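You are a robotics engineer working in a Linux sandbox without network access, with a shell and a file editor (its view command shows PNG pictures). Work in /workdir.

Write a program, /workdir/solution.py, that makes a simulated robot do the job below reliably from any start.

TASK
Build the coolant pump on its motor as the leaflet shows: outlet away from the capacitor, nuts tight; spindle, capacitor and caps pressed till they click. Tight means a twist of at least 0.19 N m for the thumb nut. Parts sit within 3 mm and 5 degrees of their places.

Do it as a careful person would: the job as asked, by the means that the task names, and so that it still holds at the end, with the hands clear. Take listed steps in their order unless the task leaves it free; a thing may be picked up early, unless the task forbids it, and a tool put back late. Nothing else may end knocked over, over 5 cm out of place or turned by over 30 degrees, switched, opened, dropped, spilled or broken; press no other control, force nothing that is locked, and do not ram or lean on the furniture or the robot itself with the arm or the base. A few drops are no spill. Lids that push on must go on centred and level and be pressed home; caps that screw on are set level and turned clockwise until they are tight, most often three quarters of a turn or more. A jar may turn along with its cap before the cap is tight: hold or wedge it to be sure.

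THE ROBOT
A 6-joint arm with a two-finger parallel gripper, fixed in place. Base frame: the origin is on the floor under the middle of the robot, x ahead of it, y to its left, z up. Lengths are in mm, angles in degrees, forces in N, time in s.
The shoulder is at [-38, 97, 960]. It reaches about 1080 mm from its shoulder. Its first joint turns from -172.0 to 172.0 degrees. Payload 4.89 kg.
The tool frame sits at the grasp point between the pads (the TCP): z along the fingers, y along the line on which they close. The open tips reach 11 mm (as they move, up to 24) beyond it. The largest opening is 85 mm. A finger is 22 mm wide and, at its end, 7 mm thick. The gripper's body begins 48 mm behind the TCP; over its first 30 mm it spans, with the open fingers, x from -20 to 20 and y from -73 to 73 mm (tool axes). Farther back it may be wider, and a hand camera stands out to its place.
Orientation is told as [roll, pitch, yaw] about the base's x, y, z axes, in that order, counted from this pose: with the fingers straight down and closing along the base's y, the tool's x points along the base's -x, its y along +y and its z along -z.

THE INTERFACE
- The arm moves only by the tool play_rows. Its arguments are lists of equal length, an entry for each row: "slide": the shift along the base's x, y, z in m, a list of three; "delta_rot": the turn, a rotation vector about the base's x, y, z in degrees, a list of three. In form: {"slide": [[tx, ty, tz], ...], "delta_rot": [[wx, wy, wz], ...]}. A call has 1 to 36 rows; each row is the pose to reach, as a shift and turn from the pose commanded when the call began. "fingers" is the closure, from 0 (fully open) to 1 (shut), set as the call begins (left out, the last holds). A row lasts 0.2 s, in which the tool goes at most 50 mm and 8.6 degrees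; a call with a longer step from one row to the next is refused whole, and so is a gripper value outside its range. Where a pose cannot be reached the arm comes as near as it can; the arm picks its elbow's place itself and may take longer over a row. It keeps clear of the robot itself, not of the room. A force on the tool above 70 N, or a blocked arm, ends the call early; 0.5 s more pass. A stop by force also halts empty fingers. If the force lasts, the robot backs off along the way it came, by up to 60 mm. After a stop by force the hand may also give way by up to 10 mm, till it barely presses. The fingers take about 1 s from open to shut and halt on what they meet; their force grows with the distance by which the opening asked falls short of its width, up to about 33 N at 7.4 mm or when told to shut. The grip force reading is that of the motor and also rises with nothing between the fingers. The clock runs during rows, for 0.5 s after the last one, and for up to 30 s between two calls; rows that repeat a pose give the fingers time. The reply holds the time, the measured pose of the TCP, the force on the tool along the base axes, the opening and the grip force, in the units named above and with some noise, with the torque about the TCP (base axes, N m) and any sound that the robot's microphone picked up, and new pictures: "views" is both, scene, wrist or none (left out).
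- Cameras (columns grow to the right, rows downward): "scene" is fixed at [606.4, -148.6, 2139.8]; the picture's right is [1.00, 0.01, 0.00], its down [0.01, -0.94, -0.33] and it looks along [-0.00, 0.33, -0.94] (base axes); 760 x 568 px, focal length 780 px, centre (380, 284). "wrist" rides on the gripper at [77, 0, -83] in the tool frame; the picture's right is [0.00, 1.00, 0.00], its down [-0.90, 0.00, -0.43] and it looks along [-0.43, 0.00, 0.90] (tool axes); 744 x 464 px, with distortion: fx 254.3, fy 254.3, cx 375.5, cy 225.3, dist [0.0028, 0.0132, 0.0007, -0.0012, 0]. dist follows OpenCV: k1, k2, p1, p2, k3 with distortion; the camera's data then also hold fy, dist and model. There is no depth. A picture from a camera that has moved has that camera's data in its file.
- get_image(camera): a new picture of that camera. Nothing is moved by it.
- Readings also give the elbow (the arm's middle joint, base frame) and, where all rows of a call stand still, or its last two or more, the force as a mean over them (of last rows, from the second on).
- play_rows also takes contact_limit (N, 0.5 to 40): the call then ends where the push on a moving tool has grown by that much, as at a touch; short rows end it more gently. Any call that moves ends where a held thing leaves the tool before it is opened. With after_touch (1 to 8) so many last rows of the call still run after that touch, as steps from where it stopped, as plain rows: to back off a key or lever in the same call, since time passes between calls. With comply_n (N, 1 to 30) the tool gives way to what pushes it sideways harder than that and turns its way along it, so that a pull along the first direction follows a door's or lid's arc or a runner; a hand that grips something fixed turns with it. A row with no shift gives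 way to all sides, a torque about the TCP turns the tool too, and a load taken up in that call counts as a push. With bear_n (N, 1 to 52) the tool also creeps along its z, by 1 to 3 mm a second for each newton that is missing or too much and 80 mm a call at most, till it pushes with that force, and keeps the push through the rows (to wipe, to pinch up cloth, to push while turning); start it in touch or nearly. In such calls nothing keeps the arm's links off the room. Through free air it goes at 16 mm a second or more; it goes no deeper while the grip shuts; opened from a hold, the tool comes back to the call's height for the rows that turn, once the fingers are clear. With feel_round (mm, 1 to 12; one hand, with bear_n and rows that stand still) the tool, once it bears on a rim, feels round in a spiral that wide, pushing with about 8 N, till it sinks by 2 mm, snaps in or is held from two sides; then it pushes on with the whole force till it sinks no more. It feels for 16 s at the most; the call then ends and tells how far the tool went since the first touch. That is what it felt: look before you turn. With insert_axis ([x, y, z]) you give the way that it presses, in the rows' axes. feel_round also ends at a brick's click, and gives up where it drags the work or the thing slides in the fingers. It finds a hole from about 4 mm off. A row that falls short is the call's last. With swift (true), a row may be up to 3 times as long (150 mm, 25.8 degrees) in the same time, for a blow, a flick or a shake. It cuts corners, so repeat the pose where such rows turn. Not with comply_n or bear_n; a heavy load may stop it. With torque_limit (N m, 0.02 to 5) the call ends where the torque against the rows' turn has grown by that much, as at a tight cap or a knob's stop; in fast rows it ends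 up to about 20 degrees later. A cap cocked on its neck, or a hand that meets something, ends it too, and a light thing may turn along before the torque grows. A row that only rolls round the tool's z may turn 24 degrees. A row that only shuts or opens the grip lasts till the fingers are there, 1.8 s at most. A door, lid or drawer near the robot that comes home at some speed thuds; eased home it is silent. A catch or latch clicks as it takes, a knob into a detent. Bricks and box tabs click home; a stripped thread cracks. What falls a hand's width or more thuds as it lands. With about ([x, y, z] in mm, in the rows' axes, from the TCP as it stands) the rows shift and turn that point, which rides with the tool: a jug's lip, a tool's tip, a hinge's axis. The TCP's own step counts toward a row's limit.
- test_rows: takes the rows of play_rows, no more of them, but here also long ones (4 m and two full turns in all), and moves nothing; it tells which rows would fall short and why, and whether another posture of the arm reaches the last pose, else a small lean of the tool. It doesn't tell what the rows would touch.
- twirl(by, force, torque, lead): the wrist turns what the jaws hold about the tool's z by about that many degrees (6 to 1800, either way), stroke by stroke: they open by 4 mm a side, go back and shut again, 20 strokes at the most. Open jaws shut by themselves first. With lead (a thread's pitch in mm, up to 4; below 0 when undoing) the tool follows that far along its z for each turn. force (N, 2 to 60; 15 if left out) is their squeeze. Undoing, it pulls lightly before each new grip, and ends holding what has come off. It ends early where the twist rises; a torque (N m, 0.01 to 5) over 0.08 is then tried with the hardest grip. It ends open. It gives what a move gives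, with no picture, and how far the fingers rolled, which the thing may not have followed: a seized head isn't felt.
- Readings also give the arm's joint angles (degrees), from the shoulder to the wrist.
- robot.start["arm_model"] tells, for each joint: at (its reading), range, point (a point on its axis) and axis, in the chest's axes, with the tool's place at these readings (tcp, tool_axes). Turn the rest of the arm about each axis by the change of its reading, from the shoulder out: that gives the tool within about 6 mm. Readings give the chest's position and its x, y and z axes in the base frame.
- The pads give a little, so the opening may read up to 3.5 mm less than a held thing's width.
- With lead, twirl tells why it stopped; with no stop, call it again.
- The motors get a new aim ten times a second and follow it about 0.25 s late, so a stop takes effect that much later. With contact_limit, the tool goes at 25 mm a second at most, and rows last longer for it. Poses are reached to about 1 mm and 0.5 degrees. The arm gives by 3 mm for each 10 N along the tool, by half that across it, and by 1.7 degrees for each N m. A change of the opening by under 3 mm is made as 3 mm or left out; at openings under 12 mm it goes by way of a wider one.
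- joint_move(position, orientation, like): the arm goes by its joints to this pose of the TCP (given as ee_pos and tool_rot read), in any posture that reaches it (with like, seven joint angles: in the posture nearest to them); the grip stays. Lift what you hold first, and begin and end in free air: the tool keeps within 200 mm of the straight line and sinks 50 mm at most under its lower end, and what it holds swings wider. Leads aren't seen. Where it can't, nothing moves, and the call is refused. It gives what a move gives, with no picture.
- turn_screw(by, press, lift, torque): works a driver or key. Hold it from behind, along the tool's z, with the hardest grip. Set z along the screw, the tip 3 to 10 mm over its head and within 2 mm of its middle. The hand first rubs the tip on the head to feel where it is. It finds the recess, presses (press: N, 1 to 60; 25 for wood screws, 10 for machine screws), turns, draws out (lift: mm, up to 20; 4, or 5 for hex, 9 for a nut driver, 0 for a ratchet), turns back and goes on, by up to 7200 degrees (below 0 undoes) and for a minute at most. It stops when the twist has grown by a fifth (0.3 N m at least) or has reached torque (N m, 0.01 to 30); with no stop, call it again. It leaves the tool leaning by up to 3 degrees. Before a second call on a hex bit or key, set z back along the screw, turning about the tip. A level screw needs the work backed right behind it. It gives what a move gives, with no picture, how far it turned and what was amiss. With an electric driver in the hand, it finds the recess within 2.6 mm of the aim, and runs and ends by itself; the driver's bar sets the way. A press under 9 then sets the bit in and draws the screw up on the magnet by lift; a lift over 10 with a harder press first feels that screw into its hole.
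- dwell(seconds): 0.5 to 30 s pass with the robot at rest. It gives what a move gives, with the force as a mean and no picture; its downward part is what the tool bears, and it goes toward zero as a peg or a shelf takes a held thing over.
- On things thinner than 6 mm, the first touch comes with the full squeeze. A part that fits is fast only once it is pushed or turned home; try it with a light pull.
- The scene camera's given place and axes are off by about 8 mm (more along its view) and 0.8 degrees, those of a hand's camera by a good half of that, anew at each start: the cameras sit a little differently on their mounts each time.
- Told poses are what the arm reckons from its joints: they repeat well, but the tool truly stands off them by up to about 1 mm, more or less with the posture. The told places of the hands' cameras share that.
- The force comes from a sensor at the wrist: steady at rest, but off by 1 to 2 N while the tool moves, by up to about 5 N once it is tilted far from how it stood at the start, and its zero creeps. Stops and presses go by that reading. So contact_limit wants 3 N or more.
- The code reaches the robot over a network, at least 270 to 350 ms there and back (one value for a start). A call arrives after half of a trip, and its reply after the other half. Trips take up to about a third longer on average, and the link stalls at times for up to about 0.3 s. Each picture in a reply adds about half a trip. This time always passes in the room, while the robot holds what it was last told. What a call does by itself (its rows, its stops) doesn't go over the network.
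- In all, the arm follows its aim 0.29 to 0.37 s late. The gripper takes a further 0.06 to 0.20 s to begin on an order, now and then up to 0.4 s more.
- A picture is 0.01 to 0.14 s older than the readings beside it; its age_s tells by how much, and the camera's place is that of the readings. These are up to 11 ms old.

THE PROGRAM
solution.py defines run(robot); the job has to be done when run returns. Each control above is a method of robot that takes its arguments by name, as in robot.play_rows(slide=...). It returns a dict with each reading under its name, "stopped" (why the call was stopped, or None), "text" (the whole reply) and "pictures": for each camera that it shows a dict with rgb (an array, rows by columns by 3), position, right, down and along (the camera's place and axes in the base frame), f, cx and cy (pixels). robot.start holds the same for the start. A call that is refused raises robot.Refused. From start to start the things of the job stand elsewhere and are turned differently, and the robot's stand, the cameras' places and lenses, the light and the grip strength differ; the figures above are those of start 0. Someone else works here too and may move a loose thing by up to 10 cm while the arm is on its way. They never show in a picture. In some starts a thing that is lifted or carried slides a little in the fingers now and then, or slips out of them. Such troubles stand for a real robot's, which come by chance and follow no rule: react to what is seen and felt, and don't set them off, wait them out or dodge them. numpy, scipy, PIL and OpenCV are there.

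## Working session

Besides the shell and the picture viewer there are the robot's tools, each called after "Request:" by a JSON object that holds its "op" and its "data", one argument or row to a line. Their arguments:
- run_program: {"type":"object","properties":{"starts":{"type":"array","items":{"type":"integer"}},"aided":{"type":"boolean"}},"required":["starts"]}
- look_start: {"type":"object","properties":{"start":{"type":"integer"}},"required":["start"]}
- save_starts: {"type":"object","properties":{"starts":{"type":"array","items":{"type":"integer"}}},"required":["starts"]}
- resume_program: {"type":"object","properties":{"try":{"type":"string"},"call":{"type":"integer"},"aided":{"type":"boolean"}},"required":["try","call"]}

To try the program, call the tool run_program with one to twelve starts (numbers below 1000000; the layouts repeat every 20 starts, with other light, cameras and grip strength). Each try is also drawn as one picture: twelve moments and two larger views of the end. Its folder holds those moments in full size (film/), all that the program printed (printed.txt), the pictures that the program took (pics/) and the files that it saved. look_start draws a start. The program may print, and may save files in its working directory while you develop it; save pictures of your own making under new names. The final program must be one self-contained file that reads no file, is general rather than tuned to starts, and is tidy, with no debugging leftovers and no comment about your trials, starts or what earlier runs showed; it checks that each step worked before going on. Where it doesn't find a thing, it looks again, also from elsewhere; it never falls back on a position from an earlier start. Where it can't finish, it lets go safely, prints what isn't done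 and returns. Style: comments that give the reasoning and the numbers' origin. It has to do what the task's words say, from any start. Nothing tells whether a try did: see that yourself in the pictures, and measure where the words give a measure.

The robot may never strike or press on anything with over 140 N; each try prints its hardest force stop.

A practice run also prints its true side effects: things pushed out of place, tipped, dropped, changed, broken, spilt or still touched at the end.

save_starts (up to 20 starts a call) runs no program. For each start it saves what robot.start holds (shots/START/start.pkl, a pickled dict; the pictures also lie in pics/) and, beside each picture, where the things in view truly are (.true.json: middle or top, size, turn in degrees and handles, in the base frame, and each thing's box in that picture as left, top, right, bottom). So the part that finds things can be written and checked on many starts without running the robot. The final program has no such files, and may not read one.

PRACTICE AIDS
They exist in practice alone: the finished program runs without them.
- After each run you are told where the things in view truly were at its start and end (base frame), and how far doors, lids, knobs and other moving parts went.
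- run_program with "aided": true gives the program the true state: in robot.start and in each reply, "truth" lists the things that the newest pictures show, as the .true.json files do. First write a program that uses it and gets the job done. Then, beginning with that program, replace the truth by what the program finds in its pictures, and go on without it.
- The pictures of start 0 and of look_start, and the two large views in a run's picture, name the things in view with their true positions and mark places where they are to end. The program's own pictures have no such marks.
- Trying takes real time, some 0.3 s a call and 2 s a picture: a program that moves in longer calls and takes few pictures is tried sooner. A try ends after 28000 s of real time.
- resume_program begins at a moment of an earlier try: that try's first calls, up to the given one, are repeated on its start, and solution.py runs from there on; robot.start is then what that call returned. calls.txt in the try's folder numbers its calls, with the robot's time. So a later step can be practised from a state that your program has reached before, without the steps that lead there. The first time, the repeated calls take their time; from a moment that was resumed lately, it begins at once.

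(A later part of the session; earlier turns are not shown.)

```bash
cd /workdir && cat src/i_job.py; cat dev/job.py dev/d_drop.py dev/d_job.py
```

```text
# ---------------------------------------------------------------------------
# The job
# ---------------------------------------------------------------------------

LOOSE, PUSH, CLICK, THREAD = range(4)       # kinds of fit


class Step:
    """A part and its place on the pump. Heights are those of the part's foot over the bench: it enters at entry,
    is let go at release and is home at seat. Where it needs a push, the fingertips give that, opened by tips."""

    def __init__(self, shape, fit, entry, seat, at=(0, 0), release=None, tips=0):
        self.shape, self.fit, self.entry, self.seat, self.at, self.tips = shape, fit, entry, seat, at, tips
        self.release = seat if release is None else release


SPINDLE_TOP = 134.3
# The leaflet's order. The first washer and the seal are let go where the fingers can follow no farther, and fall
# into place; a nut rests on the top of its stud.
STEPS = ([Step(CAN, LOOSE, FLANGE, 74.0, tips=40),
          Step(SPINDLE, CLICK, 83.4, 77.4),
          Step(WASHER, LOOSE, SPINDLE_TOP, 86.5, release=117.0),
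          Step(IMPELLER, PUSH, SPINDLE_TOP, 89.5, tips=11),
          Step(WASHER, LOOSE, SPINDLE_TOP, 125.8),
          Step(SEAL, LOOSE, SPINDLE_TOP, 110.0, release=128.5),
          Step(CASING, PUSH, STUD_TOP, FLANGE + 0.5)]
         + [Step(NUT, THREAD, STUD_TOP, FLANGE + LUG_TOP, at, release=152.0) for at in STUDS]
         + [Step(CAP, CLICK, FLANGE + PORT_TOP, 165.0, (x, 0)) for x in (0, OUTLET_X)]
         + [Step(CAPACITOR, CLICK, SOCKET_TOP, 80.0, (SOCKET_X, 0))])
# Where a part is offered again when it meets the rim. The fits have 0.7 to 1 mm of play.
PECKS = [0 * X] + [radius * level(a) for radius, turns in ((1.0, (0, 180, 90, 270)), (1.7, range(45, 405, 60)))
                   for a in turns]


class Fitter(Handler):
    def __init__(self, robot):
        super().__init__(robot)
        self.bench.wanted = [step.shape for step in STEPS]
        self.built = MOTOR          # the pump with the parts that are done
        self.offered = False        # whether the step's part may be in its place on the pump
        self.fast = False           # whether it was felt to come home

    def expect(self, step, height):
        """Reckon with the step's part on the pump, at that height; None takes it off again."""
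        solids = [] if height is None else [solid.shifted(*step.at, height) for solid in step.shape.solids]
        self.bench.pump.shape = Shape("pump", self.built.solids + solids, is_round=False)

    def place(self, step, height, spin=0.0):
        """The pose of the step's part at that height over its seat."""
        return self.bench.pump.pose @ shift(*step.at, height) @ turn(spin * Z)

    def foot(self, part):
        """The height over the bench of a part that has that pose in the tool frame."""
        return (inverse(self.bench.pump.pose) @ self.arm.pose @ part)[2, 3]

    def best_spin(self, step, grip, width, things):
        """The turn of the part about its axis that leaves the hand the most room at the pump, as (cost, spin)."""
        found = [(np.inf, None)]
        for spin in range(0, 360, 15) if step.shape.is_round or not width else (0,):
            low, high = (self.place(step, z, spin) @ grip for z in (step.release + 3, self.ceiling - BENCH + 45))
            room = self.clearance(low, width, things, loaded=False)
            if room.min() > 0 and self.arm.reaches(high):
                away = abs(wrap(lean_and_yaw(low)[1] - self.facing(low[:3, 3])))
                found.append((crowding(room) + away / 400, spin))
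        return min(found, key=lambda entry: entry[0])

    def direct_grip(self, step, part):
        """The best grip with which the part can go straight to the pump, as (cost, grip). The two long parts can
        be fitted with a slanted one."""
        found = self.grips(part, span(55, 5) if part.shape in (SPINDLE, CAPACITOR) else (0,), (None,))
        return min([(cost + self.best_spin(step, grip, opening(part.shape), self.bench.others(part))[0], grip)
                    for cost, grip, _ in found[:6]], key=lambda entry: entry[0], default=(np.inf, None))

    def fetch(self, step):
        """Get the part into the hand so that it can be fitted. One that lies on its side, upside down, cramped or
        at the end of the arm's reach is first set down better, turned by a right angle at a time."""
        part = None
        for moves in range(5):
            part = self.find(step.shape, part)
            cost, grip = self.direct_grip(step, part)
            # A grip costs about 1 for each thing that the fingers come close to, and 3 for a slant.
            found = []
            for goals in ((0, 12), (90, 100), (180,)) if cost > 4.5 + 2 * moves else ():
                if goals[0] < lean(part.pose) + 45:
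                    found += [(c + goals[0] / 18, *rest) for c, *rest in self.grips(part, span(180, 5), goals)[:1]]
            found.append((cost - 3, grip, None))
            cost, grip, tilt = min(found, key=lambda entry: entry[0])
            if cost == np.inf:
                raise Trouble(f"there is no way to take hold of the {step.shape.name}")
            self.pick(part, grip)
            if tilt is None:
                return
            part = self.set_down(tilt)
        raise Trouble(f"the {step.shape.name} could not be set upright")

    def hover(self, step, grip, width):
        """Bring the hand to where the part, held by grip(), is 10 mm over its entry. The pump may be moved at any
        time, so it is found again from above everything, and from there. Gives the part's spin."""
        bench = self.bench
        for _ in range(6):
            _, spin = self.best_spin(step, grip(), width, bench.others(bench.pump) + [Thing(self.built, bench.pump.pose, 1)])
            if spin is None:
                raise Trouble("there is no room for the hand at the pump")
            T, before = self.place(step, step.entry + 10, spin) @ grip(), bench.pump.pose
            near = norm((T - self.arm.aim)[:2, 3]) < 60
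            view = self.look(T if near else moved(T, max(self.ceiling - self.lowest(T), 30) * Z))
            if self.held:
                self.check_hold(view)
            bench.follow_pump([view])
            if near and norm((bench.pump.pose - before)[:3, 3]) < 3:
                return spin
        raise Trouble("the pump does not stay in its place")

    def insert(self, step):
        """Lower the held part into its place, as far as a grip can push it, and let go."""
        arm, held = self.arm, self.held
        self.offered, arm.clicked = True, False
        spin = self.hover(step, lambda: inverse(held.pose), opening(step.shape))
        push = 14 if step.fit in (PUSH, CLICK) else 4       # the pads hold about 20 N along the part
        inside = max(step.entry - 3.5, step.release + 0.7)
        for peck in PECKS:
            arm.settle(moved(self.place(step, step.entry + 4, spin), peck) @ inverse(held.pose))
            for height, row in ((max(step.entry - 4, step.release), 1.0), (step.release, 2.0)):
                way = height - push / STIFFNESS - (inverse(self.bench.pump.pose) @ arm.aim @ held.pose)[2, 3]
                touched = way < -0.1 and arm.slide(moved(arm.aim, way * Z), row, contact_limit=push)
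                log('lower', touched, self.foot(held.pose), arm.force, 'off', (inverse(self.place(step, 0)) @ arm.pose @ held.pose)[:2, 3], arm.clicked)
                if touched:
                    break
            if self.foot(held.pose) < inside or arm.clicked:
                break
        else:
            raise Trouble(f"the {step.shape.name} does not go in")
        self.expect(step, self.foot(held.pose) if step.fit in (PUSH, CLICK) else step.seat)
        if step.shape is NUT:
            self.tighten()
        if step.shape is SEAL:
            arm.slide(moved(arm.aim, 0.7 * Z))
        self.let_go(max(arm.width, opening(step.shape) - 2))

    def tighten(self):
        """Turn the nut between the fingers till it is tight. The studs have a pitch of 1.25 mm, and a nut goes down
        by 8 mm. The twist asked for lies above the task's 0.19 N m by twice the noise of its reading."""
        for _ in range(5):
            stop = self.arm.call("twirl", by=1440, torque=0.25, lead=1.25, force=20)
            log('twirl', stop, self.arm.reply['fingers rolled'], self.foot(np.eye(4)), self.arm.reply['moment'])
            if stop:
                break
        self.fast = "rose to the torque" in stop

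    def retighten(self, step, nut):
        """Take hold of a nut that is on its stud, and tighten it."""
        grip, height = straight_grip(nut), nut.pose[2, 3] - self.bench.pump.pose[2, 3]
        self.arm.set_fingers(opening(NUT))
        spin = self.hover(step, lambda: grip, opening(NUT))
        if self.arm.slide(self.place(step, height, spin) @ grip, 3.0, contact_limit=4):
            raise Trouble("the fingers met something beside the nut")
        self.tighten()
        self.let_go(self.arm.width)

    def press(self, step):
        """Push the part home with the fingertips, harder each time. Push fits take up to 45 N."""
        arm = self.arm
        grip = shift(z=step.shape.height + fingertip(step.tips)) @ DOWN
        arm.set_fingers(step.tips)
        spin = self.hover(step, lambda: grip, step.tips)

        def lower(depth, row, limit):
            return arm.slide(self.place(step, step.seat - depth, spin) @ grip, row, contact_limit=limit)

        self.offered = lower(6, 2.0, 4)         # if the tips meet nothing, the part is not there
        log('press touch', self.offered, self.foot(inverse(grip)))
        # A stop comes 0.3 s late, which adds 4 N for each mm of a row.
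        for force, row in ((22, 1.0), (34, 1.5), (40, 3.0), (40, 3.0)) if self.offered else ():
            hit = lower((force + 4 * row) / STIFFNESS, row, force)
            log('push', hit, force, self.foot(inverse(grip)), arm.force, arm.width, arm.clicked)
            arm.slide(moved(arm.pose, 2 * Z), 5.0)
            lower(6, 1.0, 4)
            log('pressed', self.foot(inverse(grip)))
            # A part that clicks lies only 1 mm higher before it does; without the sound, only the full force tells.
            self.fast = self.foot(inverse(grip)) < step.seat + 2 and (step.fit != CLICK or force == 40)
            if self.fast or step.fit == CLICK and arm.clicked:
                break
        self.expect(step, self.foot(inverse(grip)) if self.offered else None)
        # Under the push, open tips may have closed in on the spindle.
        self.let_go(step.tips and step.tips + 9)

    def centre_seal(self):
        """The seal is as wide as the can's flange under it, so closing the fingers on both, along the pump's
        two axes, slides it off the lip on which it has caught."""
        arm = self.arm
        arm.set_fingers(CAN.grip + 16)
        for spin in (0, 90):
            low = [self.bench.pump.pose @ shift(z=FLANGE + 3 + fingertip(CAN.grip)) @ turn((spin + half) * Z) @ DOWN
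                   for half in (0, 180)]
            T = min(low, key=lambda T: abs(wrap(lean_and_yaw(T)[1] - self.facing(T[:3, 3]))))
            self.goto(moved(T, 55 * Z))
            if arm.slide(T, 3.0, contact_limit=4):
                raise Trouble("the fingers met something beside the seal")
            arm.set_fingers(CAN.grip - 1)
            self.let_go(CAN.grip + 16)
        self.fast = True

    def locate(self, step):
        """The step's part as two pictures show it on the pump, from the side and from above; None if it is not there."""
        bench, shape = self.bench, step.shape
        for _ in range(3):
            top = apply(self.place(step, max(step.entry + shape.height, bench.pump.shape.height) + 45), 0 * Z)
            yaw = lean_and_yaw(self.arm.aim)[1] if tilt_of(self.arm.aim) < 10 else self.facing(top)
            views = [self.look(self.arm.within_reach(pointing_down(yaw, top) @ shift(*offset)))
                     for offset in ((0, 20, 0), (-70, -20, 0))]
            before = bench.pump.pose
            bench.follow_pump(views)
            if norm((bench.pump.pose - before)[:3, 3]) < 3:
                break
        others = [Thing(self.built, bench.pump.pose)]
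        poses = [self.place(step, z) for z in np.arange(step.seat, step.entry + 4, 3.0)]
        aside = span(8 if shape is SEAL else 2, 1)
        fits = [refine(shape, T, views, (1, 1, 2, 2, 2, 1), (3, 2, 1.5, 1.5), others=others)
                for _, T in search(shape, poses, grid(aside, aside, span(1, 1)), views, others)[:3]]
        part = Thing(shape, max(fits, key=lambda T: match(shape, T, views, others)[1]))
        part.share, colour = match(shape, part.pose, views, others)[0], own_colour(shape, part.pose, views, ())
        log('locate', (inverse(self.place(step, step.seat)) @ part.pose)[:3, 3], lean(part.pose), part.share, colour)
        # Colour tells most parts from the pump. Those that are grey like it have to be felt as well, in any case.
        there = colour > 0.4 and part.share > 0.2
        self.expect(step, part.pose[2, 3] - bench.pump.pose[2, 3] if there else None)
        return part if there else None

    def finish(self, step, part):
        """Do what the part on the pump still needs. True if that is nothing."""
        off = (inverse(self.place(step, step.seat)) @ part.pose)[:3, 3]
        # In shares of the 3 mm and 5 degrees that are allowed. Pictures tell that to about a third, and touch better.
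        astray = max(norm(off[:2]) / 3, abs(off[2]) / 3, lean(part.pose) / 5)
        if astray < (1.4 if self.fast or step.fit == CLICK and self.arm.clicked else 0.75 * (step.fit == LOOSE)):
            return True
        if step.shape is WASHER:        # it is on the spindle; if it has stuck there, the next part takes it along
            return True
        if step.shape is SEAL:
            self.centre_seal()
        elif step.shape is NUT:
            self.retighten(step, part)
        else:
            self.press(step)
        return False

    def recover(self, again):
        """Get clear of whatever has gone wrong, set down what is still held, and look at everything anew.
        If that has failed once, the looking comes first."""
        if not self.gripping:
            self.held = None
            self.arm.set_fingers(self.arm.width + 4)
        self.retreat()
        if self.held:
            if again:
                self.survey()
            self.set_down(self.grasp_tilt)
        self.survey()

    def do(self, step):
        """Fit one part, and see that it is in its place."""
        self.fast = self.offered = False
        troubles, lost = 0, int(self.bench.pump is None)
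        for _ in range(40):
            try:
                if lost:
                    self.recover(lost > 1)
                    lost = 0
                elif self.held:
                    self.insert(step)
                elif self.offered and (part := self.locate(step)):
                    if self.finish(step, part):
                        self.expect(step, step.seat)
                        self.built = self.bench.pump.shape
                        self.bench.wanted.remove(step.shape)
                        return
                else:
                    self.fast = self.offered = False
                    self.fetch(step)
            except (Trouble, ValueError) as trouble:        # a ValueError: pictures that left nothing to fit
                print(f"{step.shape.name}: {trouble}")
                log('TROUBLE', repr(trouble))
                troubles, lost = troubles + 1, lost + 1
                if troubles > 9:
                    break
        raise Trouble(f"the {step.shape.name} could not be fitted")

    def stand_clear(self):
        """Put down what is still held, on the mat if there is a way, and take the hand up out of the work."""
        arm = self.arm
        with contextlib.suppress(Trouble, ValueError):
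            if self.gripping:
                self.retreat()
                self.set_down(self.grasp_tilt)
        with contextlib.suppress(Trouble):
            if self.gripping:
                arm.slide(moved(arm.aim, (BENCH - self.lowest(arm.aim) - 5) * Z), 3.0, contact_limit=3)
        with contextlib.suppress(Trouble):
            self.held = None
            arm.set_fingers(arm.width + 8)
            self.retreat()
            arm.slide(arm.within_reach(moved(arm.aim, max(SURVEY_HEIGHT - arm.aim[2, 3], 0) * Z)))


def run(robot):
    fitter = Fitter(robot)
    try:
        for step in STEPS:
            fitter.do(step)
        print("The pump is built.")
    except Trouble as trouble:
        print(f"Stopped: {trouble}. Not fitted: {', '.join(shape.name for shape in fitter.bench.wanted)}.")
    finally:
        fitter.stand_clear()


"""dev driver: runs the steps, logs against the truth, pickles the state after each step (state_K.pkl)."""
from dev.rec import *
import glob,os,io,traceback,json
G={}
LOG=[]
def log(*a):
    fm=lambda x:f'{x:.2f}' if isinstance(x,float) else '('+' '.join(map(fm,x))+')' if isinstance(x,tuple) else str(x)
    s=' '.join(map(fm,a))
    f=G.get('fitter'); pre=f"[{G['rec'].n} {f.arm.reply['t']:.0f}] " if f else ''
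    if a[0]=='TROUBLE' and 'ValueError' in s: s+=traceback.format_exc()[-700:]
    if a[0]=='slide': G['slide']=a[1]; return
    open('log.txt','a').write(pre+s+'\n')
NAMES={'magnet can':'magnet can','spindle':'ceramic spindle','thrust washer':'thrust washer','impeller':'magnet impeller','seal':'casing seal','casing':'pump casing','thumb nut':'thumb nut','port cap':'port cap','capacitor':'motor capacitor'}
def versus(g,shape,T):
    """estimate minus truth (aided only)"""
    tr=G['rec'].truth
    m=g['apply'](T,shape.middle+((17.5,0,0) if shape.name=='casing' else 0))
    c=[t for t in tr or [] if t['name']==NAMES.get(shape.name)]
    if not c: return f"at {m} lean {g['lean'](T):.0f}"
    t=min(c,key=lambda t:np.linalg.norm(m-t['centre']))
    return f"at {m} err {m-t['centre']} lean {g['lean'](T):.0f}/{t['tilt']}"
def save(g,f,k):
    class P(pickle.Pickler):
        def persistent_id(s,o):
            if type(o).__name__=='Shape':
                for n,v in g.items():
                    if v is o: return ('g',n)
                return ('new',o.name,[(type(x).__name__,x.__dict__) for x in o.solids],o.colour)
            if type(o).__name__=='Thing': return ('thing',id(o),o.__dict__)
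    P(open(f'state_{k}.pkl','wb')).dump(dict(bench=f.bench.__dict__,mount=f.lens.mount,gains=f.lens.gains,k=k,n=G['rec'].n,t=f.arm.reply['t'],pos=f.arm.reply['ee_pos']))
def load(g,path):
    seen={}
    class U(pickle.Unpickler):
        def persistent_load(s,p):
            if p[0]=='g': return g[p[1]]
            if p[0]=='new':
                so=[]
                for n,d in p[2]: x=object.__new__(g[n]); x.__dict__.update(d); so.append(x)
                return g['Shape'](p[1],so,p[3],is_round=False)
            if p[1] not in seen:
                x=g['Thing'](p[2]['shape'],p[2]['pose']); x.__dict__.update(p[2]); seen[p[1]]=x
            return seen[p[1]]
    return U(open(path,'rb')).load()
def instrument(g,f):
    def wrap(obj,name,after):
        fn=getattr(obj,name)
        def w(*a,**k):
            old=G['rec'].tag; G['rec'].tag=(old+'/'+name)[-60:]
            try: r=fn(*a,**k)
            finally: G['rec'].tag=old
            after(r,*a,**k); return r
        setattr(obj,name,w)
    wrap(f,'survey',lambda r,*a:log('survey',[(p.shape.name[:6],*p.middle[:2].round().astype(int).tolist()) for p in f.bench.parts]))
    wrap(f,'inspect',lambda r,p:log('inspect',p.shape.name,'->',r and f"{r.shape.name} {versus(g,r.shape,r.pose)} sh {r.share:.2f} ev {r.evidence:.0f}"))
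    wrap(f,'pick',lambda r,p,gr:log('picked tilt',g['tilt_of'](p.pose@gr),'slant',g['tilt_of'](gr),'width',f.arm.width))
    wrap(f,'set_down',lambda r,t:log('set down tilt',t,versus(g,r.shape,r.pose)))
    wrap(f,'recover',lambda r,*a:log('recovered',[(t['name'][-8:],*t['centre'],t['tilt']) for t in G['rec'].seen.values() if t['name']==NAMES[g['STEPS'][G['k']].shape.name]])); wrap(f,'insert',lambda r,*a:None); wrap(f,'centre_seal',lambda r:log('centred'))
    fn=f.check_hold
    def ch(view):
        b=f.grasp; m=f.held.shape.middle
        try: fn(view)
        finally:
            a=f.held.pose
            log('hold d',g['apply'](a,m)-g['apply'](b,m),round(g['turn_between'](b,a)[1]),'sh',f.held.share,G.get('slide'),'w',f.arm.width,versus(g,f.held.shape,view.tool@a))
            G['holds'].append((G['rec'].n,f.held.shape.name,b,a))
    f.check_hold=ch; G['holds']=[]
    fp=f.bench.follow_pump
    def follow(*a,**k):
        b=f.bench.pump.pose; fp(*a,**k); p=f.bench.pump
        log('pump d',(p.pose-b)[:3,3],g['turn_between'](b,p.pose)[2],'sh',p.share)
    f.bench.follow_pump=follow
def begin(robot,g):
    rec=G['rec']=Rec(robot); f=G['fitter']=g['Fitter'](rec); k=0
    f.bench.wanted=[s.shape for s in g['STEPS']]
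    if robot.start['t']>0:
        start=os.getcwd().split('start')[-1]
        for p in sorted(glob.glob(f'/workdir/runs/*_start{start}/state_*.pkl'),reverse=True):
            st=load(g,p)
            if abs(st['t']-robot.start['t'])<1e-3 and np.allclose(st['pos'],robot.start['ee_pos'],atol=.3): break
        else: raise Exception('no state for t=%s'%robot.start['t'])
        f.bench.__dict__.update({a:b for a,b in st['bench'].items() if not callable(b)}); f.lens.mount=st['mount']; f.lens.gains=st['gains']; k=st['k']; rec.n=st['n']; f.built=f.bench.pump.shape; f.calibrated=True
    return rec,f,k
def drive(robot,g,last=14,force=(),extra=None,drops={},skip=()):
    rec,f,k0=begin(robot,g); t=time.time(); k=k0
    instrument(g,f); follow=f.bench.__dict__['follow_pump']
    force=set(force); ins=f.insert
    def insert(step):
        if k in force: force.discard(k); raise g['Trouble']('forced')
        return ins(step)
    f.insert=insert
    play=f.arm.play; drops=dict(drops); rng=np.random.default_rng(int(os.getcwd().split('start')[-1])); picked=[None]
    def dplay(poses,**o):
        if not f.held: picked[0]=f.arm.aim[:3,3]
        if f.held and k in drops and 'fingers' not in o:
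            mode,u=drops[k]; st=g['STEPS'][k]; goal=f.place(st,st.entry)[:3,3]
            for j,P in enumerate(poses):
                foot=(P@f.held.pose)[:3,3]; d=np.hypot(*(foot-goal)[:2]); a=P[:3,3]-picked[0]
                if {'rise':a[2]>10+110*u,'carry':np.hypot(*a[:2])>u*d+20,'near':d<25+70*u,'hover':d<5 and foot[2]-goal[2]<8+40*u}[mode]:
                    del drops[k]; log('DROP',mode,foot,'from goal',foot-goal)
                    if j: play(poses[:j])
                    try: play((poses[j:]+poses[-1:]*3)[:3],fingers=1-min(f.arm.width+10,85)/85)
                    except g['Trouble']: pass
                    f.arm.play=play
                    try: f.arm.set_fingers(f.arm.width); 
                    finally: f.arm.play=dplay
                    raise g['Trouble']('the part slipped out of the fingers')
        return play(poses,**o)
    f.arm.play=dplay
    def checkpoint(k):
        del f.bench.__dict__['follow_pump']; save(g,f,k); f.bench.follow_pump=follow; log('== state',k,'call',rec.n,'real',round(time.time()-t))
    try:
        for k in range(k0,last):
            if k in skip: continue
            rec.tag=str(k); G['k']=k
            try: f.do(g['STEPS'][k])
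            except g['Trouble']:
                if not skip: raise
                print('step',k,'FAILED'); log('FAILED',k); f.stand_clear(); f.expect(g['STEPS'][k],None)
                if k in (0,1,6): break
            checkpoint(k+1)
            if extra: extra(f,k)
        print('all done')
    except Exception as e:
        print('step',k,repr(e)); log(traceback.format_exc()[-900:])
    finally:
        try: f.stand_clear()
        except Exception as e: log(traceback.format_exc()[-900:])
        print('t',f.arm.reply['t'],'real',round(time.time()-t),'in calls',round(rec.wall),'pics',len(rec.shots))
        rec.save(); pickle.dump(dict(mount=f.lens.mount,gains=f.lens.gains,holds=G['holds']),open('lens.pkl','wb'))


import sys; sys.path.insert(0,'/workdir')
from dev.job import *
def run(robot):
    n=int(os.getcwd().split('start')[-1]); rng=np.random.default_rng(n)
    modes=('rise','near','carry','hover')
    drive(robot,globals(),drops={k:(modes[(n+i)%4],rng.random()) for i,k in enumerate((0,1,2,3,5,6,7,11,13))},skip=(8,9,10,12))
import sys; sys.path.insert(0,'/workdir')
from dev.job import *
def run(robot):
    n=int(os.getcwd().split('start')[-1])
    def again(f,k):
        if k==10 and n in (42,50):
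            for s in STEPS[7:9]:
                f.retighten(s,Thing(NUT,f.place(s,s.seat)))
    drive(robot,globals(),force={43:(1,2,5),46:(1,4,5,6),56:(0,1,2,3,5,13)}.get(n,()),extra=again)
```

```bash
cd /workdir && cat build.py; ls runs | tr '\n' ' '; echo; grep -l "slipped\|not in the fingers\|has slid" runs/02[5-8]*/log.txt; for f in runs/02[5-7]*/log.txt; do grep -H -B3 "TROUBLE.*\(slipped\|not in the fingers\|has slid\)" $f | cut -c1-210; done | head -120
```

```text
import glob,sys
s=''.join(open(f).read() for f in sorted(glob.glob('/workdir/src/*.py')))
open('/workdir/core.py','w').write(s)
if len(sys.argv)>1:
    extra='' if sys.argv[1]=='final' else open(sys.argv[1]).read()
    open('/workdir/solution.py','w').write((s+extra).rstrip()+'\n')
002_start0 003_start0 004_start5 005_start20 005_start21 005_start22 005_start23 005_start24 005_start25 005_start26 005_start27 005_start28 005_start29 007_start0 008_start0 009_start0 010_start0 011_start0 012_start0 013_start0 014_start0 015_start0 016_start0 017_start0 018_start0 019_start0 020_start0 021_start1 021_start10 021_start2 021_start3 021_start4 021_start5 021_start6 021_start7 021_start8 021_start9 022_start11 022_start12 022_start13 022_start14 022_start15 022_start16 022_start17 022_start18 022_start19 023_start12 024_start0 024_start2 024_start3 024_start5 025_start0 025_start1 025_start2 025_start3 025_start5 025_start7 026_start0 026_start1 026_start12 026_start14 026_start4 026_start7 026_start8 026_start9 027_start41 027_start42 027_start43 027_start44 027_start45 027_start46 027_start49 027_start50 027_start51 027_start52 027_start55 027_start56 028_start43 029_start47 029_start48 029_start49 029_start53 029_start54 029_start56 029_start57 029_start58 029_start59 029_start60 029_start62 029_start63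 030_start47 030_start48 030_start49 030_start53 030_start54 030_start56 030_start57 030_start58 030_start59 030_start60 030_start62 030_start63 
runs/026_start14/log.txt
runs/027_start41/log.txt
runs/027_start43/log.txt
runs/027_start44/log.txt
runs/027_start51/log.txt
runs/027_start52/log.txt
runs/028_start43/log.txt
runs/026_start14/log.txt-[158 562] inspect casing -> casing at [680.3 136.5 786.7] err [-0.7 -0.5 -0.3] lean 0/0 sh 0.71 ev 1478
runs/026_start14/log.txt-[166 586] hold d [-0.5  0.1 -0. ] [0.  0.1 0.3] sh 0.65 w 20.60 at [680.4 136.8 831.6] err [ 0.4  0.8 -0.4] lean 0/0
runs/026_start14/log.txt-[166 586] picked tilt 0.00 slant 0.00 width 20.60
runs/026_start14/log.txt:[167 588] insert TROUBLE the part slipped out of the fingers
--
runs/026_start14/log.txt-[186 676] inspect casing -> casing at [687.8 127.4 787. ] err [-0.2  0.4 -0. ] lean 0/0 sh 0.69 ev 1363
runs/026_start14/log.txt-[193 697] hold d [-0.2  0.1  0.2] [0.  0.1 0. ] sh 0.63 w 20.60 at [687.9 128.1 831.3] err [-0.1  0.1 -0.7] lean 0/0
runs/026_start14/log.txt-[193 697] picked tilt 0.00 slant 0.00 width 20.60
runs/026_start14/log.txt:[194 699] insert TROUBLE the part slipped out of the fingers
runs/027_start41/log.txt-[185 670] locate [ 0.3 -0.3 -1. ] 0.38 0.64 0.92
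runs/027_start41/log.txt-[185 670] == state 7 call 185 real 1002
runs/027_start41/log.txt-[189 692] inspect thumb nut -> thumb nut at [320.6 378.4 747.6] err [-0.4  0.4  0.6] lean 0/0 sh 0.74 ev 104
runs/027_start41/log.txt:[195 710] TROUBLE Trouble('the part slipped out of the fingers')
--
runs/027_start41/log.txt-[213 810] inspect thumb nut -> thumb nut at [274.7 409.8 747.7] lean 180 sh 0.58 ev 76
runs/027_start41/log.txt-[221 852] hold d [ 0.1  0.1 -0.1] 0 sh 0.64 0.02 w 24.30 at [274.6 409.8 792.8] err [ 0.6  0.8 -0.2] lean 180/180
runs/027_start41/log.txt-[221 852] picked tilt 55.00 slant -125.00 width 24.30
runs/027_start41/log.txt:[222 854] TROUBLE Trouble('the part slipped out of the fingers')
--
runs/027_start41/log.txt-[331 1916] inspect port cap -> port cap at [688.3 381.1 748.7] err [0.3 0.1 0.7] lean 180/180 sh 0.73 ev 224
runs/027_start41/log.txt-[338 1952] hold d [-0.2  0.1  0.1] 0 sh 0.64 0.02 w 27.20 at [688.5 381.2 792.7] err [0.5 0.2 0.7] lean 180/180
runs/027_start41/log.txt-[338 1952] picked tilt 55.00 slant -125.00 width 27.20
runs/027_start41/log.txt:[340 1964] TROUBLE Trouble('the part slipped out of the fingers')
runs/027_start43/log.txt-[186 816] == state 4 call 186 real 1121
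runs/027_start43/log.txt-[190 838] inspect thrust washer -> thrust washer at [179.4 543.9 741.9] err [ 0.4 -0.1  0.9] lean 0/0 sh 0.68 ev 64
runs/027_start43/log.txt-[196 856] TROUBLE Trouble('the fingers did not close on the thrust washer')
runs/027_start43/log.txt:[198 859] TROUBLE Trouble('the part slipped out of the fingers')
--
runs/027_start43/log.txt-[212 913] recovered
runs/027_start43/log.txt-[216 969] inspect thrust washer -> thrust washer at [179.1 544.2 741.7] err [0.1 0.2 0.7] lean 0/0 sh 0.73 ev 76
runs/027_start43/log.txt-[222 993] TROUBLE Trouble('the fingers did not close on the thrust washer')
runs/027_start43/log.txt:[223 995] TROUBLE Trouble('the part slipped out of the fingers')
--
runs/027_start43/log.txt-[237 1050] recovered
runs/027_start43/log.txt-[241 1106] inspect thrust washer -> thrust washer at [178.7 545.7 741.9] err [ 0.7 -0.3  0.9] lean 0/0 sh 0.75 ev 79
runs/027_start43/log.txt-[247 1131] TROUBLE Trouble('the fingers did not close on the thrust washer')
runs/027_start43/log.txt:[249 1134] TROUBLE Trouble('the part slipped out of the fingers')
runs/027_start44/log.txt-[232 1167] inspect thumb nut -> thumb nut at [411.  167.8 747.1] err [-0.  -0.2  0.1] lean 0/0 sh 0.74 ev 155
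runs/027_start44/log.txt-[238 1185] hold d [0.2 0.1 0. ] 0 sh 0.64 -0.00 w 24.10 at [410.8 167.8 792.8] err [-0.2 -0.2 -0.2] lean 0/0
runs/027_start44/log.txt-[238 1185] picked tilt -0.00 slant 0.00 width 24.10
runs/027_start44/log.txt:[239 1188] TROUBLE Trouble('the part slipped out of the fingers')
--
runs/027_start44/log.txt-[264 1301] hold d [-0.   0.1  0. ] 0 sh 0.62 -0.01 w 24.10 at [411.3 168.2 792.4] err [-0.7  0.2 -0.6] lean 0/0
runs/027_start44/log.txt-[264 1301] picked tilt -0.00 slant 0.00 width 24.10
runs/027_start44/log.txt-[265 1307] hold d [-1.   0.   4.6] -1 sh 0.40 0.26 w 24.10 at [501.  470.2 940.4] err [ 1.   0.2 -1.6] lean 1/0
runs/027_start44/log.txt:[265 1307] TROUBLE Trouble('the thumb nut has slid in the fingers')
--
runs/027_start44/log.txt-[331 1886] inspect port cap -> port cap at [556.9 343.9 747.7] err [-0.1 -1.1 -0.3] lean 180/180 sh 0.82 ev 286
runs/027_start44/log.txt-[338 1923] hold d [-0.7 -0.   0. ] 0 sh 0.68 0.02 w 27.20 at [557.5 344.2 792.1] err [ 0.5 -0.8 -0.9] lean 180/179
runs/027_start44/log.txt-[338 1923] picked tilt 55.00 slant -125.00 width 27.20
runs/027_start44/log.txt:[339 1930] TROUBLE Trouble('the part slipped out of the fingers')
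--
runs/027_start44/log.txt-[362 2036] hold d [-0.2  0.2  0.3] 0 sh 0.53 0.04 w 27.70 at [423.2 228.4 791.5] err [ 0.2  0.4 -1.5] lean 0/0
runs/027_start44/log.txt-[362 2036] picked tilt -0.00 slant 0.00 width 27.70
runs/027_start44/log.txt-[363 2041] hold d [-1.   0.2 -2.4] 5 sh 0.29 0.27 w 27.70 at [452.3 457.6 967.6] err [ 0.3  0.6 -1.4] lean 5/0
runs/027_start44/log.txt:[363 2041] TROUBLE Trouble('the port cap has slid in the fingers')
runs/027_start44/log.txt:[367 2053] TROUBLE Trouble('the part slipped out of the fingers')
runs/027_start51/log.txt-[184 679] == state 7 call 184 real 1005
runs/027_start51/log.txt-[188 699] inspect thumb nut -> thumb nut at [622.7 321.4 747.9] err [ 1.7 -0.6  0.9] lean 16/0 sh 0.76 ev 166
runs/027_start51/log.txt-[196 744] hold d [-1.7 -0.   1. ] -16 sh 0.29 0.44 w 24.80 at [620.5 322.2 791.9] err [-0.5  0.2 -0.1] lean 0/0
runs/027_start51/log.txt:[196 744] TROUBLE Trouble('the thumb nut has slid in the fingers')
runs/027_start52/log.txt-[136 513] inspect seal -> seal at [326.5 570.7 761.1] err [ 0.5 -0.3 -0.9] lean 0/0 sh 0.82 ev 403
runs/027_start52/log.txt-[143 542] hold d [-1.   0.3  0. ] 0 sh 0.83 -0.02 w 5.50 at [327.4 570.5 805.9] err [ 0.4 -0.5 -1.1] lean 0/1
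runs/027_start52/log.txt-[143 542] picked tilt -0.00 slant 0.00 width 5.50
runs/027_start52/log.txt:[144 547] TROUBLE Trouble('the part slipped out of the fingers')
--
runs/027_start52/log.txt-[158 628] locate [-0.2  0.  -2.6] 0.52 0.59 0.00
runs/027_start52/log.txt-[162 649] inspect seal -> seal at [393.5 438.7 749.9] err [ 0.5 -0.3 -1.1] lean 18/18 sh 0.84 ev 425
runs/027_start52/log.txt-[168 676] TROUBLE Trouble('the fingers did not close on the seal')
runs/027_start52/log.txt:[169 677] TROUBLE Trouble('the part slipped out of the fingers')
--
runs/027_start52/log.txt-[198 829] hold d [-0.   0.2  0.3] 0 sh 0.78 0.01 w 5.50 at [492.8 282.  885.2] err [ 0.8 -0.  -0.8] lean 0/1
runs/027_start52/log.txt-[198 829] pump d [ 0.  -0.1 -0. ] -0.01 sh 0.67
runs/027_start52/log.txt-[200 835] lower False 129.48 [-1.1 -0.4  0.9] off [ 0.1 -0.3] 0
runs/027_start52/log.txt:[201 836] TROUBLE Trouble('the part slipped out of the fingers')
```

```bash
cd /workdir && cat dev/rec.py dev/show.py dev/tools.py dev/mock.py dev/t45.py dev/ed.py; ls runs/030_start47 runs/030_start47/film; nproc; free -g
```

```text
"""dev: records every reply that has a picture; prints truth comparisons."""
import pickle,time,copy
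import numpy as np
np.set_printoptions(precision=1,suppress=True,linewidth=170)
class Rec:
    def __init__(s,robot,n=0):
        s.robot=robot; s.start=robot.start; s.Refused=robot.Refused; s.shots=[]; s.n=n; s.tag=''; s.truth=robot.start.get('truth'); s.wall=0; s.past=[]; s.seen={}
    def __getattr__(s,name):
        f=getattr(s.robot,name)
        def g(**kw):
            t=time.time(); r=f(**kw); s.n+=1; s.wall+=time.time()-t
            if r.get('stopped') and 'as much as' not in r['stopped'] or 'heard' in r['text']: open('replies.txt','a').write(f'[{s.n}] {name} '+' | '.join(l for l in r['text'].splitlines() if l.startswith(('heard','stop','ee_pos','gripper_w')))+'\n')
            if r.get('pictures'): s.shots.append((s.tag,s.n,r)); s.truth=r.get('truth'); s.note()
            return r
        return g
    def note(s):
        s.past=(s.past+[s.truth or []])[-9:]
        s.seen={(t['name'],*[round(x/6) for x in t['centre']]):t for tr in s.past for t in tr}
    def save(s,name='shots.pkl'): pickle.dump(s.shots,open(name,'wb'))
from dev.tools import *
from dev import job
import core,glob
np.set_printoptions(precision=2,suppress=True,linewidth=160)
def openrun(d):
    S=pickle.load(open(f'runs/{d}/shots.pkl','rb')); L=pickle.load(open(f'runs/{d}/lens.pkl','rb'))
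    lens=Lens(S[0][2]['pictures']['wrist']); lens.mount=L['mount']; lens.gains=L['gains']
    return {c:r for _,c,r in S},lens,L
def state(d,k):
    st=job.load(vars(core),f'runs/{d}/state_{k}.pkl'); b=Bench(); b.__dict__.update(st['bench']); return b,st
def logged(d,word): return [(int(l[1:].split()[0]),l) for l in open(f'runs/{d}/log.txt') if l[0]=='[' and word in l]
import sys,pickle; sys.path.insert(0,'/workdir')
from core import *
def crop(v,c,rad,size=380,models=(),gamma=1,label='',rgb=None):
    d=np.array(c)-v.eye; z=unit(d); x=v.camera[:3,0]; x=-unit(x-z*(z@x)); y=np.cross(z,x)
    k=rad/norm(d)/(size/2); g=(np.arange(size)-size/2)*k
    r=z+g[None,:,None]*x+g[:,None,None]*y
    uv=v.project(v.eye+r*100).astype('f4')
    im=cv2.remap(v.image if rgb is None else rgb,uv[...,0],uv[...,1],cv2.INTER_CUBIC)[:,:,::-1]
    im=(255*(np.clip(im,0,255)/255.)**gamma).astype('u1').copy()
    for solids,T in models:
        P,_=visible_edges(solids,T,v,1.5); W=apply(T,P)-v.eye
        for a,b in zip(W@x/(W@z)/k+size/2,W@y/(W@z)/k+size/2): cv2.circle(im,(int(round(a*8)),int(round(b*8))),8,(255,0,255),-1,cv2.LINE_AA,3)
    cv2.putText(im,str(label),(3,14),0,.45,(0,0,255),1); return im
def sheet(ims,name='/workdir/v/a.png',cols=4):
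    ims=list(ims)
    while len(ims)%cols: ims.append(ims[0]*0)
    cv2.imwrite(name,np.vstack([np.hstack(ims[i:i+cols]) for i in range(0,len(ims),cols)]))
def fitdims(make,dims,T,views,free,posefree=(0,1,2,5),reaches=(6,4,3,2,1.5,1.5,1.5),lens=None,pitch=1.5,verbose=True):
    """offline: fit dims + pose (+mount)"""
    dims=dict(dims)
    for reach in reaches:
        n=len(free)+len(posefree)+(6 if lens else 0); H=np.eye(n)*.05; g=np.zeros(n); tot=[]
        for v in views:
            def pts(dm):
                eye=apply(inverse(T),v.eye); base=make(dims); cur=make(dm); out=[]
                for s0,s1 in zip(base,cur):
                    for a,b in zip(s0.edges(eye,pitch),s1.edges(eye,pitch)): out.append(b if len(a[0])==len(b[0]) else a)
                return np.vstack([p for p,_ in out]),np.vstack([t for _,t in out])
            P,Tn=pts(dims); W=apply(T,P); keep=v.shows(W)&~hidden_by(make(dims),T,W,v.eye)
            if keep.sum()<5: continue
            uv=v.project(W[keep]); nr=unit(v.project(apply(T,P+.1*Tn)[keep])-uv)[:,::-1]*(1,-1)
            off,st=find_edges(v,uv,nr,reach); J=[];e=1e-3
            for k in free:
                J.append(((v.project(apply(T,pts({**dims,k:dims[k]+e})[0][keep]))-uv)*nr).sum(1)/e)
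            def D(k):
                x=np.zeros(6);x[k]=e; return shift(*x[:3])@turn(x[3:])
            for k in posefree: J.append(((v.project(apply(T@D(k),P[keep]))-uv)*nr).sum(1)/e)
            if lens:
                for k in range(6): J.append(((lens.pixels(apply(inverse(v.camera@D(k)),W[keep]))-uv)*nr).sum(1)/e)
            J=np.array(J).T; w=st/(1+(off/(reach*.4))**2); H+=J.T@(J*w[:,None]); g+=J.T@(w*off); tot.append((np.average(np.abs(off),weights=w+1e-9).round(2),(st*np.exp(-off**2/2)).mean().round(2)))
        x=np.linalg.solve(H,g)
        for k,d in zip(free,x): dims[k]+=d
        y=np.zeros(6); y[list(posefree)]=x[len(free):len(free)+len(posefree)]; T=T@shift(*y[:3])@turn(y[3:])
        if lens: lens.mount=lens.mount@shift(*x[-6:-3])@turn(x[-3:])
    if verbose: print({k:round(float(dims[k]),2) for k in free},T[:3,3].round(2),round(heading(T[:3,0]),2),round(lean(T),2),[(float(a),float(b)) for a,b in tot])
    return dims,T
def mount(x): return shift(*x[:3])@pose(turn(x[3:])[:3,:3]@NOMINAL_MOUNT[:3,:3],NOMINAL_MOUNT[:3,3])
def unmount(M): return np.r_[M[:3,3]-NOMINAL_MOUNT[:3,3],turn_between(NOMINAL_MOUNT,M)].round(2)
def add_stock(b):
    for shape,place in b.stock: b.parts.append(Thing(shape,b.kit.pose@shift(*place),2.0)); b.parts[-1].stock=shape,place
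"""smoke test: python3 -m dev.mock RUNDIR [calls]  - plays solution.py against recorded pictures (nearest pose), ideal kinematics"""
import sys,os,pickle,runpy,numpy as np,shutil
sys.path.insert(0,'/workdir'); import core as C
from scipy.spatial.transform import Rotation
d=sys.argv[1]; N=int(sys.argv[2]) if len(sys.argv)>2 else 60; n=int(d.split('start')[-1])
S=[r for _,_,r in pickle.load(open(f'runs/{d}/shots.pkl','rb'))]
def P(r): return C.pose(Rotation.from_euler('xyz',r['tool_rot'],degrees=True).as_matrix(),r['ee_pos'])@C.DOWN
class Done(BaseException): pass
class Robot:
    class Refused(Exception): pass
    def __init__(s):
        s.start=pickle.load(open(f'shots/{n}/start.pkl' if os.path.exists(f'shots/{n}/start.pkl') else f'shots/{n%20}/start.pkl','rb'))
        s.start['pictures']['wrist']={**S[0]['pictures']['wrist']}; s.T=P(s.start); s.k=C.Kinematics(s.start); s.w=85.; s.n=0; s.i=0
    def play_rows(s,slide,delta_rot,views=None,fingers=None,**o):
        s.n+=1
        if s.n>N: raise Done()
        s.T=C.pose(C.turn(delta_rot[-1])[:3,:3]@s.T[:3,:3],s.T[:3,3]+np.array(slide[-1])*1000)
        near=S[min(range(len(S)),key=lambda i:C.norm((P(S[i])-s.T)[:3,3])+2*C.norm(C.turn_between(P(S[i]),s.T))+abs(i-s.i)*.2)]
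        if fingers is not None: s.w=85*(1-fingers) if fingers<1 else s.w-7.4
        q=s.k.solve(s.T,leeway=99); q7=np.zeros(7); q7[s.k.real]=q
        r=dict(near,t=s.n*3.,stopped=None,text='',gripper_width=max(s.w,0),pictures={},ee_pos=s.T[:3,3].tolist(),tool_rot=Rotation.from_matrix((s.T@C.DOWN)[:3,:3]).as_euler('xyz',degrees=True).tolist()); r['joint angles']=q7.tolist()
        if views: s.i=[x is near for x in S].index(True); r.update(pictures=near['pictures'],ee_pos=near['ee_pos'],tool_rot=near['tool_rot'])
        return r
R=Robot(); w=f'/tmp/mock_start{n}'; shutil.rmtree(w,ignore_errors=True); os.makedirs(w); os.chdir(w)
try: runpy.run_path('/workdir/solution.py')['run'](R)
except Done: print('mock done')
if os.path.exists('log.txt'): os.system('cut -c1-200 log.txt | tail -25')
from dev.show import *
import types
d='027_start45'
R,lens,L=openrun(d); b,st=state(d,13)
start=pickle.load(open('shots/5/start.pkl','rb'))
r=R[413]; print({k:r[k] for k in ('ee_pos','tool_rot','joint angles')}); print(R[383]['joint angles'],R[383]['chest position'],start['chest position'])
f=Fitter(types.SimpleNamespace(start=start)); f.bench=b; f.lens=lens; f.arm.reply=r; f.arm.aim=f.arm.pose
h=[x for x in L['holds'] if x[0]==413][0]; f.held=Thing(CAPACITOR,h[3]); f.grasp=h[2]; f.built=b.pump.shape
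b.parts=[p for p in b.parts if p.shape is not CAPACITOR]
step=STEPS[-1]; c,spin=f.best_spin(step,inverse(f.held.pose),opening(CAPACITOR),b.others()); print(c,spin)
T=f.place(step,step.entry+10,spin)@inverse(f.held.pose); T=moved(T,max(f.ceiling-f.lowest(T),30)*Z)
print(T, lean_and_yaw(T), lean_and_yaw(f.arm.aim), f.arm.kinematics.solve(T), f.arm.joints, f.arm.kinematics.limits)
arm,start,things=f.arm,f.arm.aim,b.others()
over=max(f.ceiling+P[2,3]-f.lowest(P) for P in (start,T))
for more in (2,50,100):
    corners=[start,*(arm.within_reach(moved(P,max(over+more-P[2,3],0)*Z)) for P in (start,T)),T]
    print([c[:3,3] for c in corners],[arm.kinematics.solve(c) for c in corners])
    legs=arm.route([A for A,B in zip(corners,corners[1:]) if norm(A-B)>0.01]+[T])
    print(legs is None)
    if legs:
        for leg in legs: print(np.array([gaps(*f.body(P,arm.width,q),things).min() for P,q in leg]))
def sub(p,a,b):
    s=open(p).read(); assert s.count(a)==1,(p,a,s.count(a)); open(p,'w').write(s.replace(a,b))
def cut(p,a,b,new):
    s=open(p).read(); i=s.index(a); j=s.index(b,i) if b else len(s); open(p,'w').write(s[:i]+new+s[j:])
runs/030_start47:
calls.txt
film
film.png
lens.pkl
log.txt
pics
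printed.txt
shots.pkl
solution.py
state_1.pkl

runs/030_start47/film:
00_0s.png
01_25s.png
02_56s.png
03_77s.png
04_143s.png
05_187s.png
06_256s.png
07_322s.png
08_425s.png
09_567s.png
10_745s.png
11_952s.png
2
               total        used        free      shared  buff/cache   available
Mem:               3           0           3           0           0           3
Swap:              0           0           0
```

```bash
cd /workdir && for s in 48 49 53 54 58; do echo "=== $s"; grep -v "pump d\|hold d\|survey" runs/030_start$s/log.txt | cut -c1-170 | head -48; done
```

```text
=== 48
[17 75] recovered [('gnet can', 311.0, 376.0, 760.0, 0)]
[21 123] inspect magnet can -> magnet can at [311.1 376.  759.8] err [ 0.1  0.  -0.2] lean 0/0 sh 0.60 ev 423
[27 143] picked tilt 0.00 slant 0.00 width 57.20
[27 143] DROP rise [311.2 376.1 796.7] from goal [-261.1  -88.5  -47.4]
[29 147] TROUBLE Trouble('the part slipped out of the fingers')
[40 184] recovered [('gnet can', 326.0, 351.0, 763.0, 69)]
[42 223] locate [ 0.4  1.4 -2.6] 0.99 0.10 0.00
[46 241] inspect magnet can -> None
[60 332] inspect magnet can -> None
[63 376] inspect magnet can -> None
[97 539] inspect magnet can -> None
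[100 583] inspect magnet can -> None
[100 583] TROUBLE Trouble('no magnet can is to be seen')
[113 630] recovered [('gnet can', 326.0, 351.0, 763.0, 69)]
[117 679] inspect magnet can -> None
[132 774] inspect magnet can -> None
[135 818] inspect magnet can -> None
[169 963] inspect magnet can -> None
[172 981] inspect magnet can -> None
[175 1025] inspect magnet can -> None
[175 1025] TROUBLE Trouble('no magnet can is to be seen')
[189 1076] recovered [('gnet can', 326.0, 351.0, 763.0, 69)]
[193 1124] inspect magnet can -> None
[207 1211] inspect magnet can -> None
[210 1229] inspect magnet can -> magnet can at [325.3 351.6 763.2] err [-0.7  0.6  0.2] lean 70/69 sh 0.54 ev 274
[218 1262] picked tilt 45.28 slant -25.00 width 57.60
[225 1289] set down tilt -25.00 at [151.  652.  760.2] err [ -1.    0.  -70.8] lean 1/2
[229 1310] inspect magnet can -> magnet can at [151.5 652.2 759.7] err [ 0.5  0.2 -0.3] lean 0/0 sh 0.59 ev 419
[236 1335] picked tilt -0.00 slant 0.00 width 57.20
[243 1355] lower False 98.61 [-1.2  0.8  0.1] off [ 0.6 -0.4] False
[244 1360] lower False 73.51 [-1.4  1.3  1. ] off [ 0.4 -0.2] False
[248 1368] locate [ 0.3  0.6 -0.9] 1.00 0.52 0.96
[248 1368] == state 1 call 248 real 2914
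[252 1385] inspect spindle -> spindle at [394.7 531.6 782. ] err [-0.3 -0.4  0. ] lean 0/0 sh 0.56 ev 71
[259 1406] picked tilt 0.00 slant 0.00 width 6.10
[259 1406] DROP near [517.4 485.2 915. ] from goal [-54.8  20.7  91.5]
[262 1412] TROUBLE Trouble('the part slipped out of the fingers')
[273 1447] recovered [(' spindle', 489.0, 495.0, 769.0, 0)]
[275 1478] locate [-3.8 -1.3  6.5] 2.29 0.27 0.02
[289 1564] inspect spindle -> None
[292 1583] inspect spindle -> None
[297 1610] inspect spindle -> spindle at [774.7  70.1 766.9] err [ 285.7 -424.9   -2.1] lean 26/0 sh 0.61 ev 22
[297 1610] TROUBLE Trouble('there is no way to take hold of the spindle')
[311 1667] recovered [(' spindle', 489.0, 495.0, 769.0, 0)]
[326 1779] inspect spindle -> None
[329 1796] inspect spindle -> None
[334 1823] inspect spindle -> spindle at [779.2  56.3 765.9] err [ 290.2 -438.7   -3.1] lean 27/0 sh 0.84 ev 28
[334 1823] TROUBLE Trouble('there is no way to take hold of the spindle')
=== 49
[16 75] recovered [('gnet can', 479.0, 706.0, 763.0, 68)]
[20 120] inspect magnet can -> magnet can at [478.5 706.5 763.4] err [-0.5  0.5  0.4] lean 68/68 sh 0.72 ev 539
[27 152] picked tilt 18.02 slant -50.00 width 57.00
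[34 178] set down tilt -38.00 at [449. 445. 763.] err [  0.   1. -70.] lean 11/12
[38 197] inspect magnet can -> magnet can at [441.2 443.  760.2] err [0.2 1.  0.2] lean 0/0 sh 0.64 ev 516
[46 222] picked tilt -0.00 slant 0.00 width 57.60
[46 222] DROP near [524.5 559.3 915.2] from goal [-19.2 -26.7  70.5]
[49 228] TROUBLE Trouble('the part slipped out of the fingers')
[58 260] recovered [('gnet can', 441.0, 442.0, 804.0, 0), ('gnet can', 675.0, 379.0, 773.0, 69)]
[60 298] locate [-0.3  1.8 -1.8] 2.11 0.10 0.00
[64 315] inspect magnet can -> magnet can at [674.7 380.  774.5] err [-0.3  1.   1.5] lean 70/69 sh 0.65 ev 488
[64 315] TROUBLE Trouble('there is no way to take hold of the magnet can')
[77 371] recovered [('gnet can', 675.0, 379.0, 773.0, 69)]
[81 422] inspect magnet can -> magnet can at [674.6 380.  774.2] err [-0.4  1.   1.2] lean 70/69 sh 0.65 ev 497
[81 422] TROUBLE Trouble('there is no way to take hold of the magnet can')
[93 474] recovered [('gnet can', 675.0, 379.0, 773.0, 69)]
[97 525] inspect magnet can -> magnet can at [674.6 380.  774.1] err [-0.4  1.   1.1] lean 70/69 sh 0.66 ev 516
[97 525] TROUBLE Trouble('there is no way to take hold of the magnet can')
[97 525] FAILED 0
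=== 53
[19 86] recovered [('gnet can', 478.0, 554.0, 760.0, 0)]
[23 135] inspect magnet can -> magnet can at [478.4 554.4 759.2] err [ 0.4  0.4 -0.8] lean 0/0 sh 0.52 ev 264
[29 160] picked tilt -0.00 slant 0.00 width 57.90
[29 160] DROP near [506.2 334.8 915.1] from goal [-0.9  6.8 71.1]
[32 167] TROUBLE Trouble('the part slipped out of the fingers')
[43 203] recovered [('gnet can', 504.0, 322.0, 855.0, 40)]
[45 241] locate [-0.4 -3.   4.6] 1.24 0.13 0.79
[86 418] TROUBLE Trouble('no magnet can is to be seen')
[97 484] recovered [('gnet can', 504.0, 322.0, 855.0, 40)]
[135 659] TROUBLE Trouble('no magnet can is to be seen')
[147 730] recovered [('gnet can', 504.0, 322.0, 855.0, 40)]
[186 908] TROUBLE Trouble('no magnet can is to be seen')
[186 908] FAILED 0
=== 54
[20 88] recovered [('gnet can', 118.0, 382.0, 760.0, 0)]
[24 137] inspect magnet can -> magnet can at [118.2 382.8 759.6] err [ 0.2  0.8 -0.4] lean 0/0 sh 0.52 ev 263
[31 168] picked tilt -0.00 slant 0.00 width 57.70
[31 168] DROP carry [208.4 371.  915. ] from goal [-170.8   22.6   70.9]
[34 174] TROUBLE Trouble('the part slipped out of the fingers')
[47 217] recovered [('gnet can', 667.0, -9.0, 23.0, 69)]
[49 254] locate [ 1.2 -1.3 -3.4] 1.86 0.10 0.00
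[92 439] TROUBLE Trouble('no magnet can is to be seen')
[105 511] recovered [('gnet can', 667.0, -9.0, 23.0, 69)]
=== 58
[16 77] recovered [('gnet can', 546.0, 538.0, 760.0, 0)]
[20 125] inspect magnet can -> magnet can at [547.3 539.1 760.7] err [1.3 1.1 0.7] lean 0/0 sh 0.63 ev 493
[28 152] picked tilt -0.00 slant 0.00 width 57.60
[28 152] DROP carry [533.9 459.  915. ] from goal [ 19.  113.9  70.1]
[31 158] TROUBLE Trouble('the part slipped out of the fingers')
[40 190] recovered [('gnet can', 546.0, 538.0, 804.0, 0), ('gnet can', 560.0, 449.0, 766.0, 46)]
[42 228] locate [-1.1 -0.5 -1.5] 1.70 0.11 0.00
[46 246] inspect magnet can -> magnet can at [561.  449.5 766.6] err [1.  0.5 0.6] lean 45/46 sh 0.62 ev 469
[54 276] picked tilt 10.14 slant 55.00 width 57.60
[61 304] set down tilt 55.00 at [594. 509. 760.] err [  0.  -0. -70.] lean 0/1
[65 326] inspect magnet can -> magnet can at [594.4 509.1 761. ] err [1.4 1.1 1. ] lean 0/0 sh 0.62 ev 480
[71 349] picked tilt 0.00 slant 0.00 width 57.60
[77 366] lower False 99.24 [-0.   0.5  0.1] off [0.2 0.1] False
[78 370] lower True 73.74 [-0.4  0.4  1. ] off [0.4 0.3] False
[82 379] locate [0.1 0.8 0.1] 1.15 0.56 0.98
[82 379] == state 1 call 82 real 823
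[86 397] inspect spindle -> spindle at [399.5 524.5 782.1] err [0.5 0.5 0.1] lean 0/0 sh 0.65 ev 108
[92 419] picked tilt 0.00 slant 0.00 width 5.90
[93 424] DROP hover [515.  345.2 854. ] from goal [ 0.1  0.1 29.7]
[96 428] TROUBLE Trouble('the part slipped out of the fingers')
[108 471] recovered [(' spindle', 523.0, 335.0, 849.0, 34)]
[110 509] locate [-0.9 -0.4  6.3] 3.25 0.40 0.72
[115 523] press touch False 71.12
[130 613] inspect spindle -> spindle at [812.1 267.2 766.6] err [289.1 -67.8 -82.4] lean 25/34 sh 0.59 ev 25
[130 613] TROUBLE Trouble('there is no way to take hold of the spindle')
[141 663] recovered [(' spindle', 523.0, 335.0, 849.0, 34)]
[153 766] inspect spindle -> None
[183 913] inspect spindle -> spindle at [403.6 647.1 752.3] err [-119.4  312.1  -96.7] lean 108/34 sh 0.73 ev 12
[183 913] TROUBLE Trouble('there is no way to take hold of the spindle')
[194 958] recovered [(' spindle', 523.0, 335.0, 849.0, 34)]
[199 1011] inspect spindle -> spindle at [876.9 212.5 768.2] err [ 353.9 -122.5  -80.8] lean 27/34 sh 0.46 ev 10
[199 1011] TROUBLE Trouble('there is no way to take hold of the spindle')
[199 1011] FAILED 1
```

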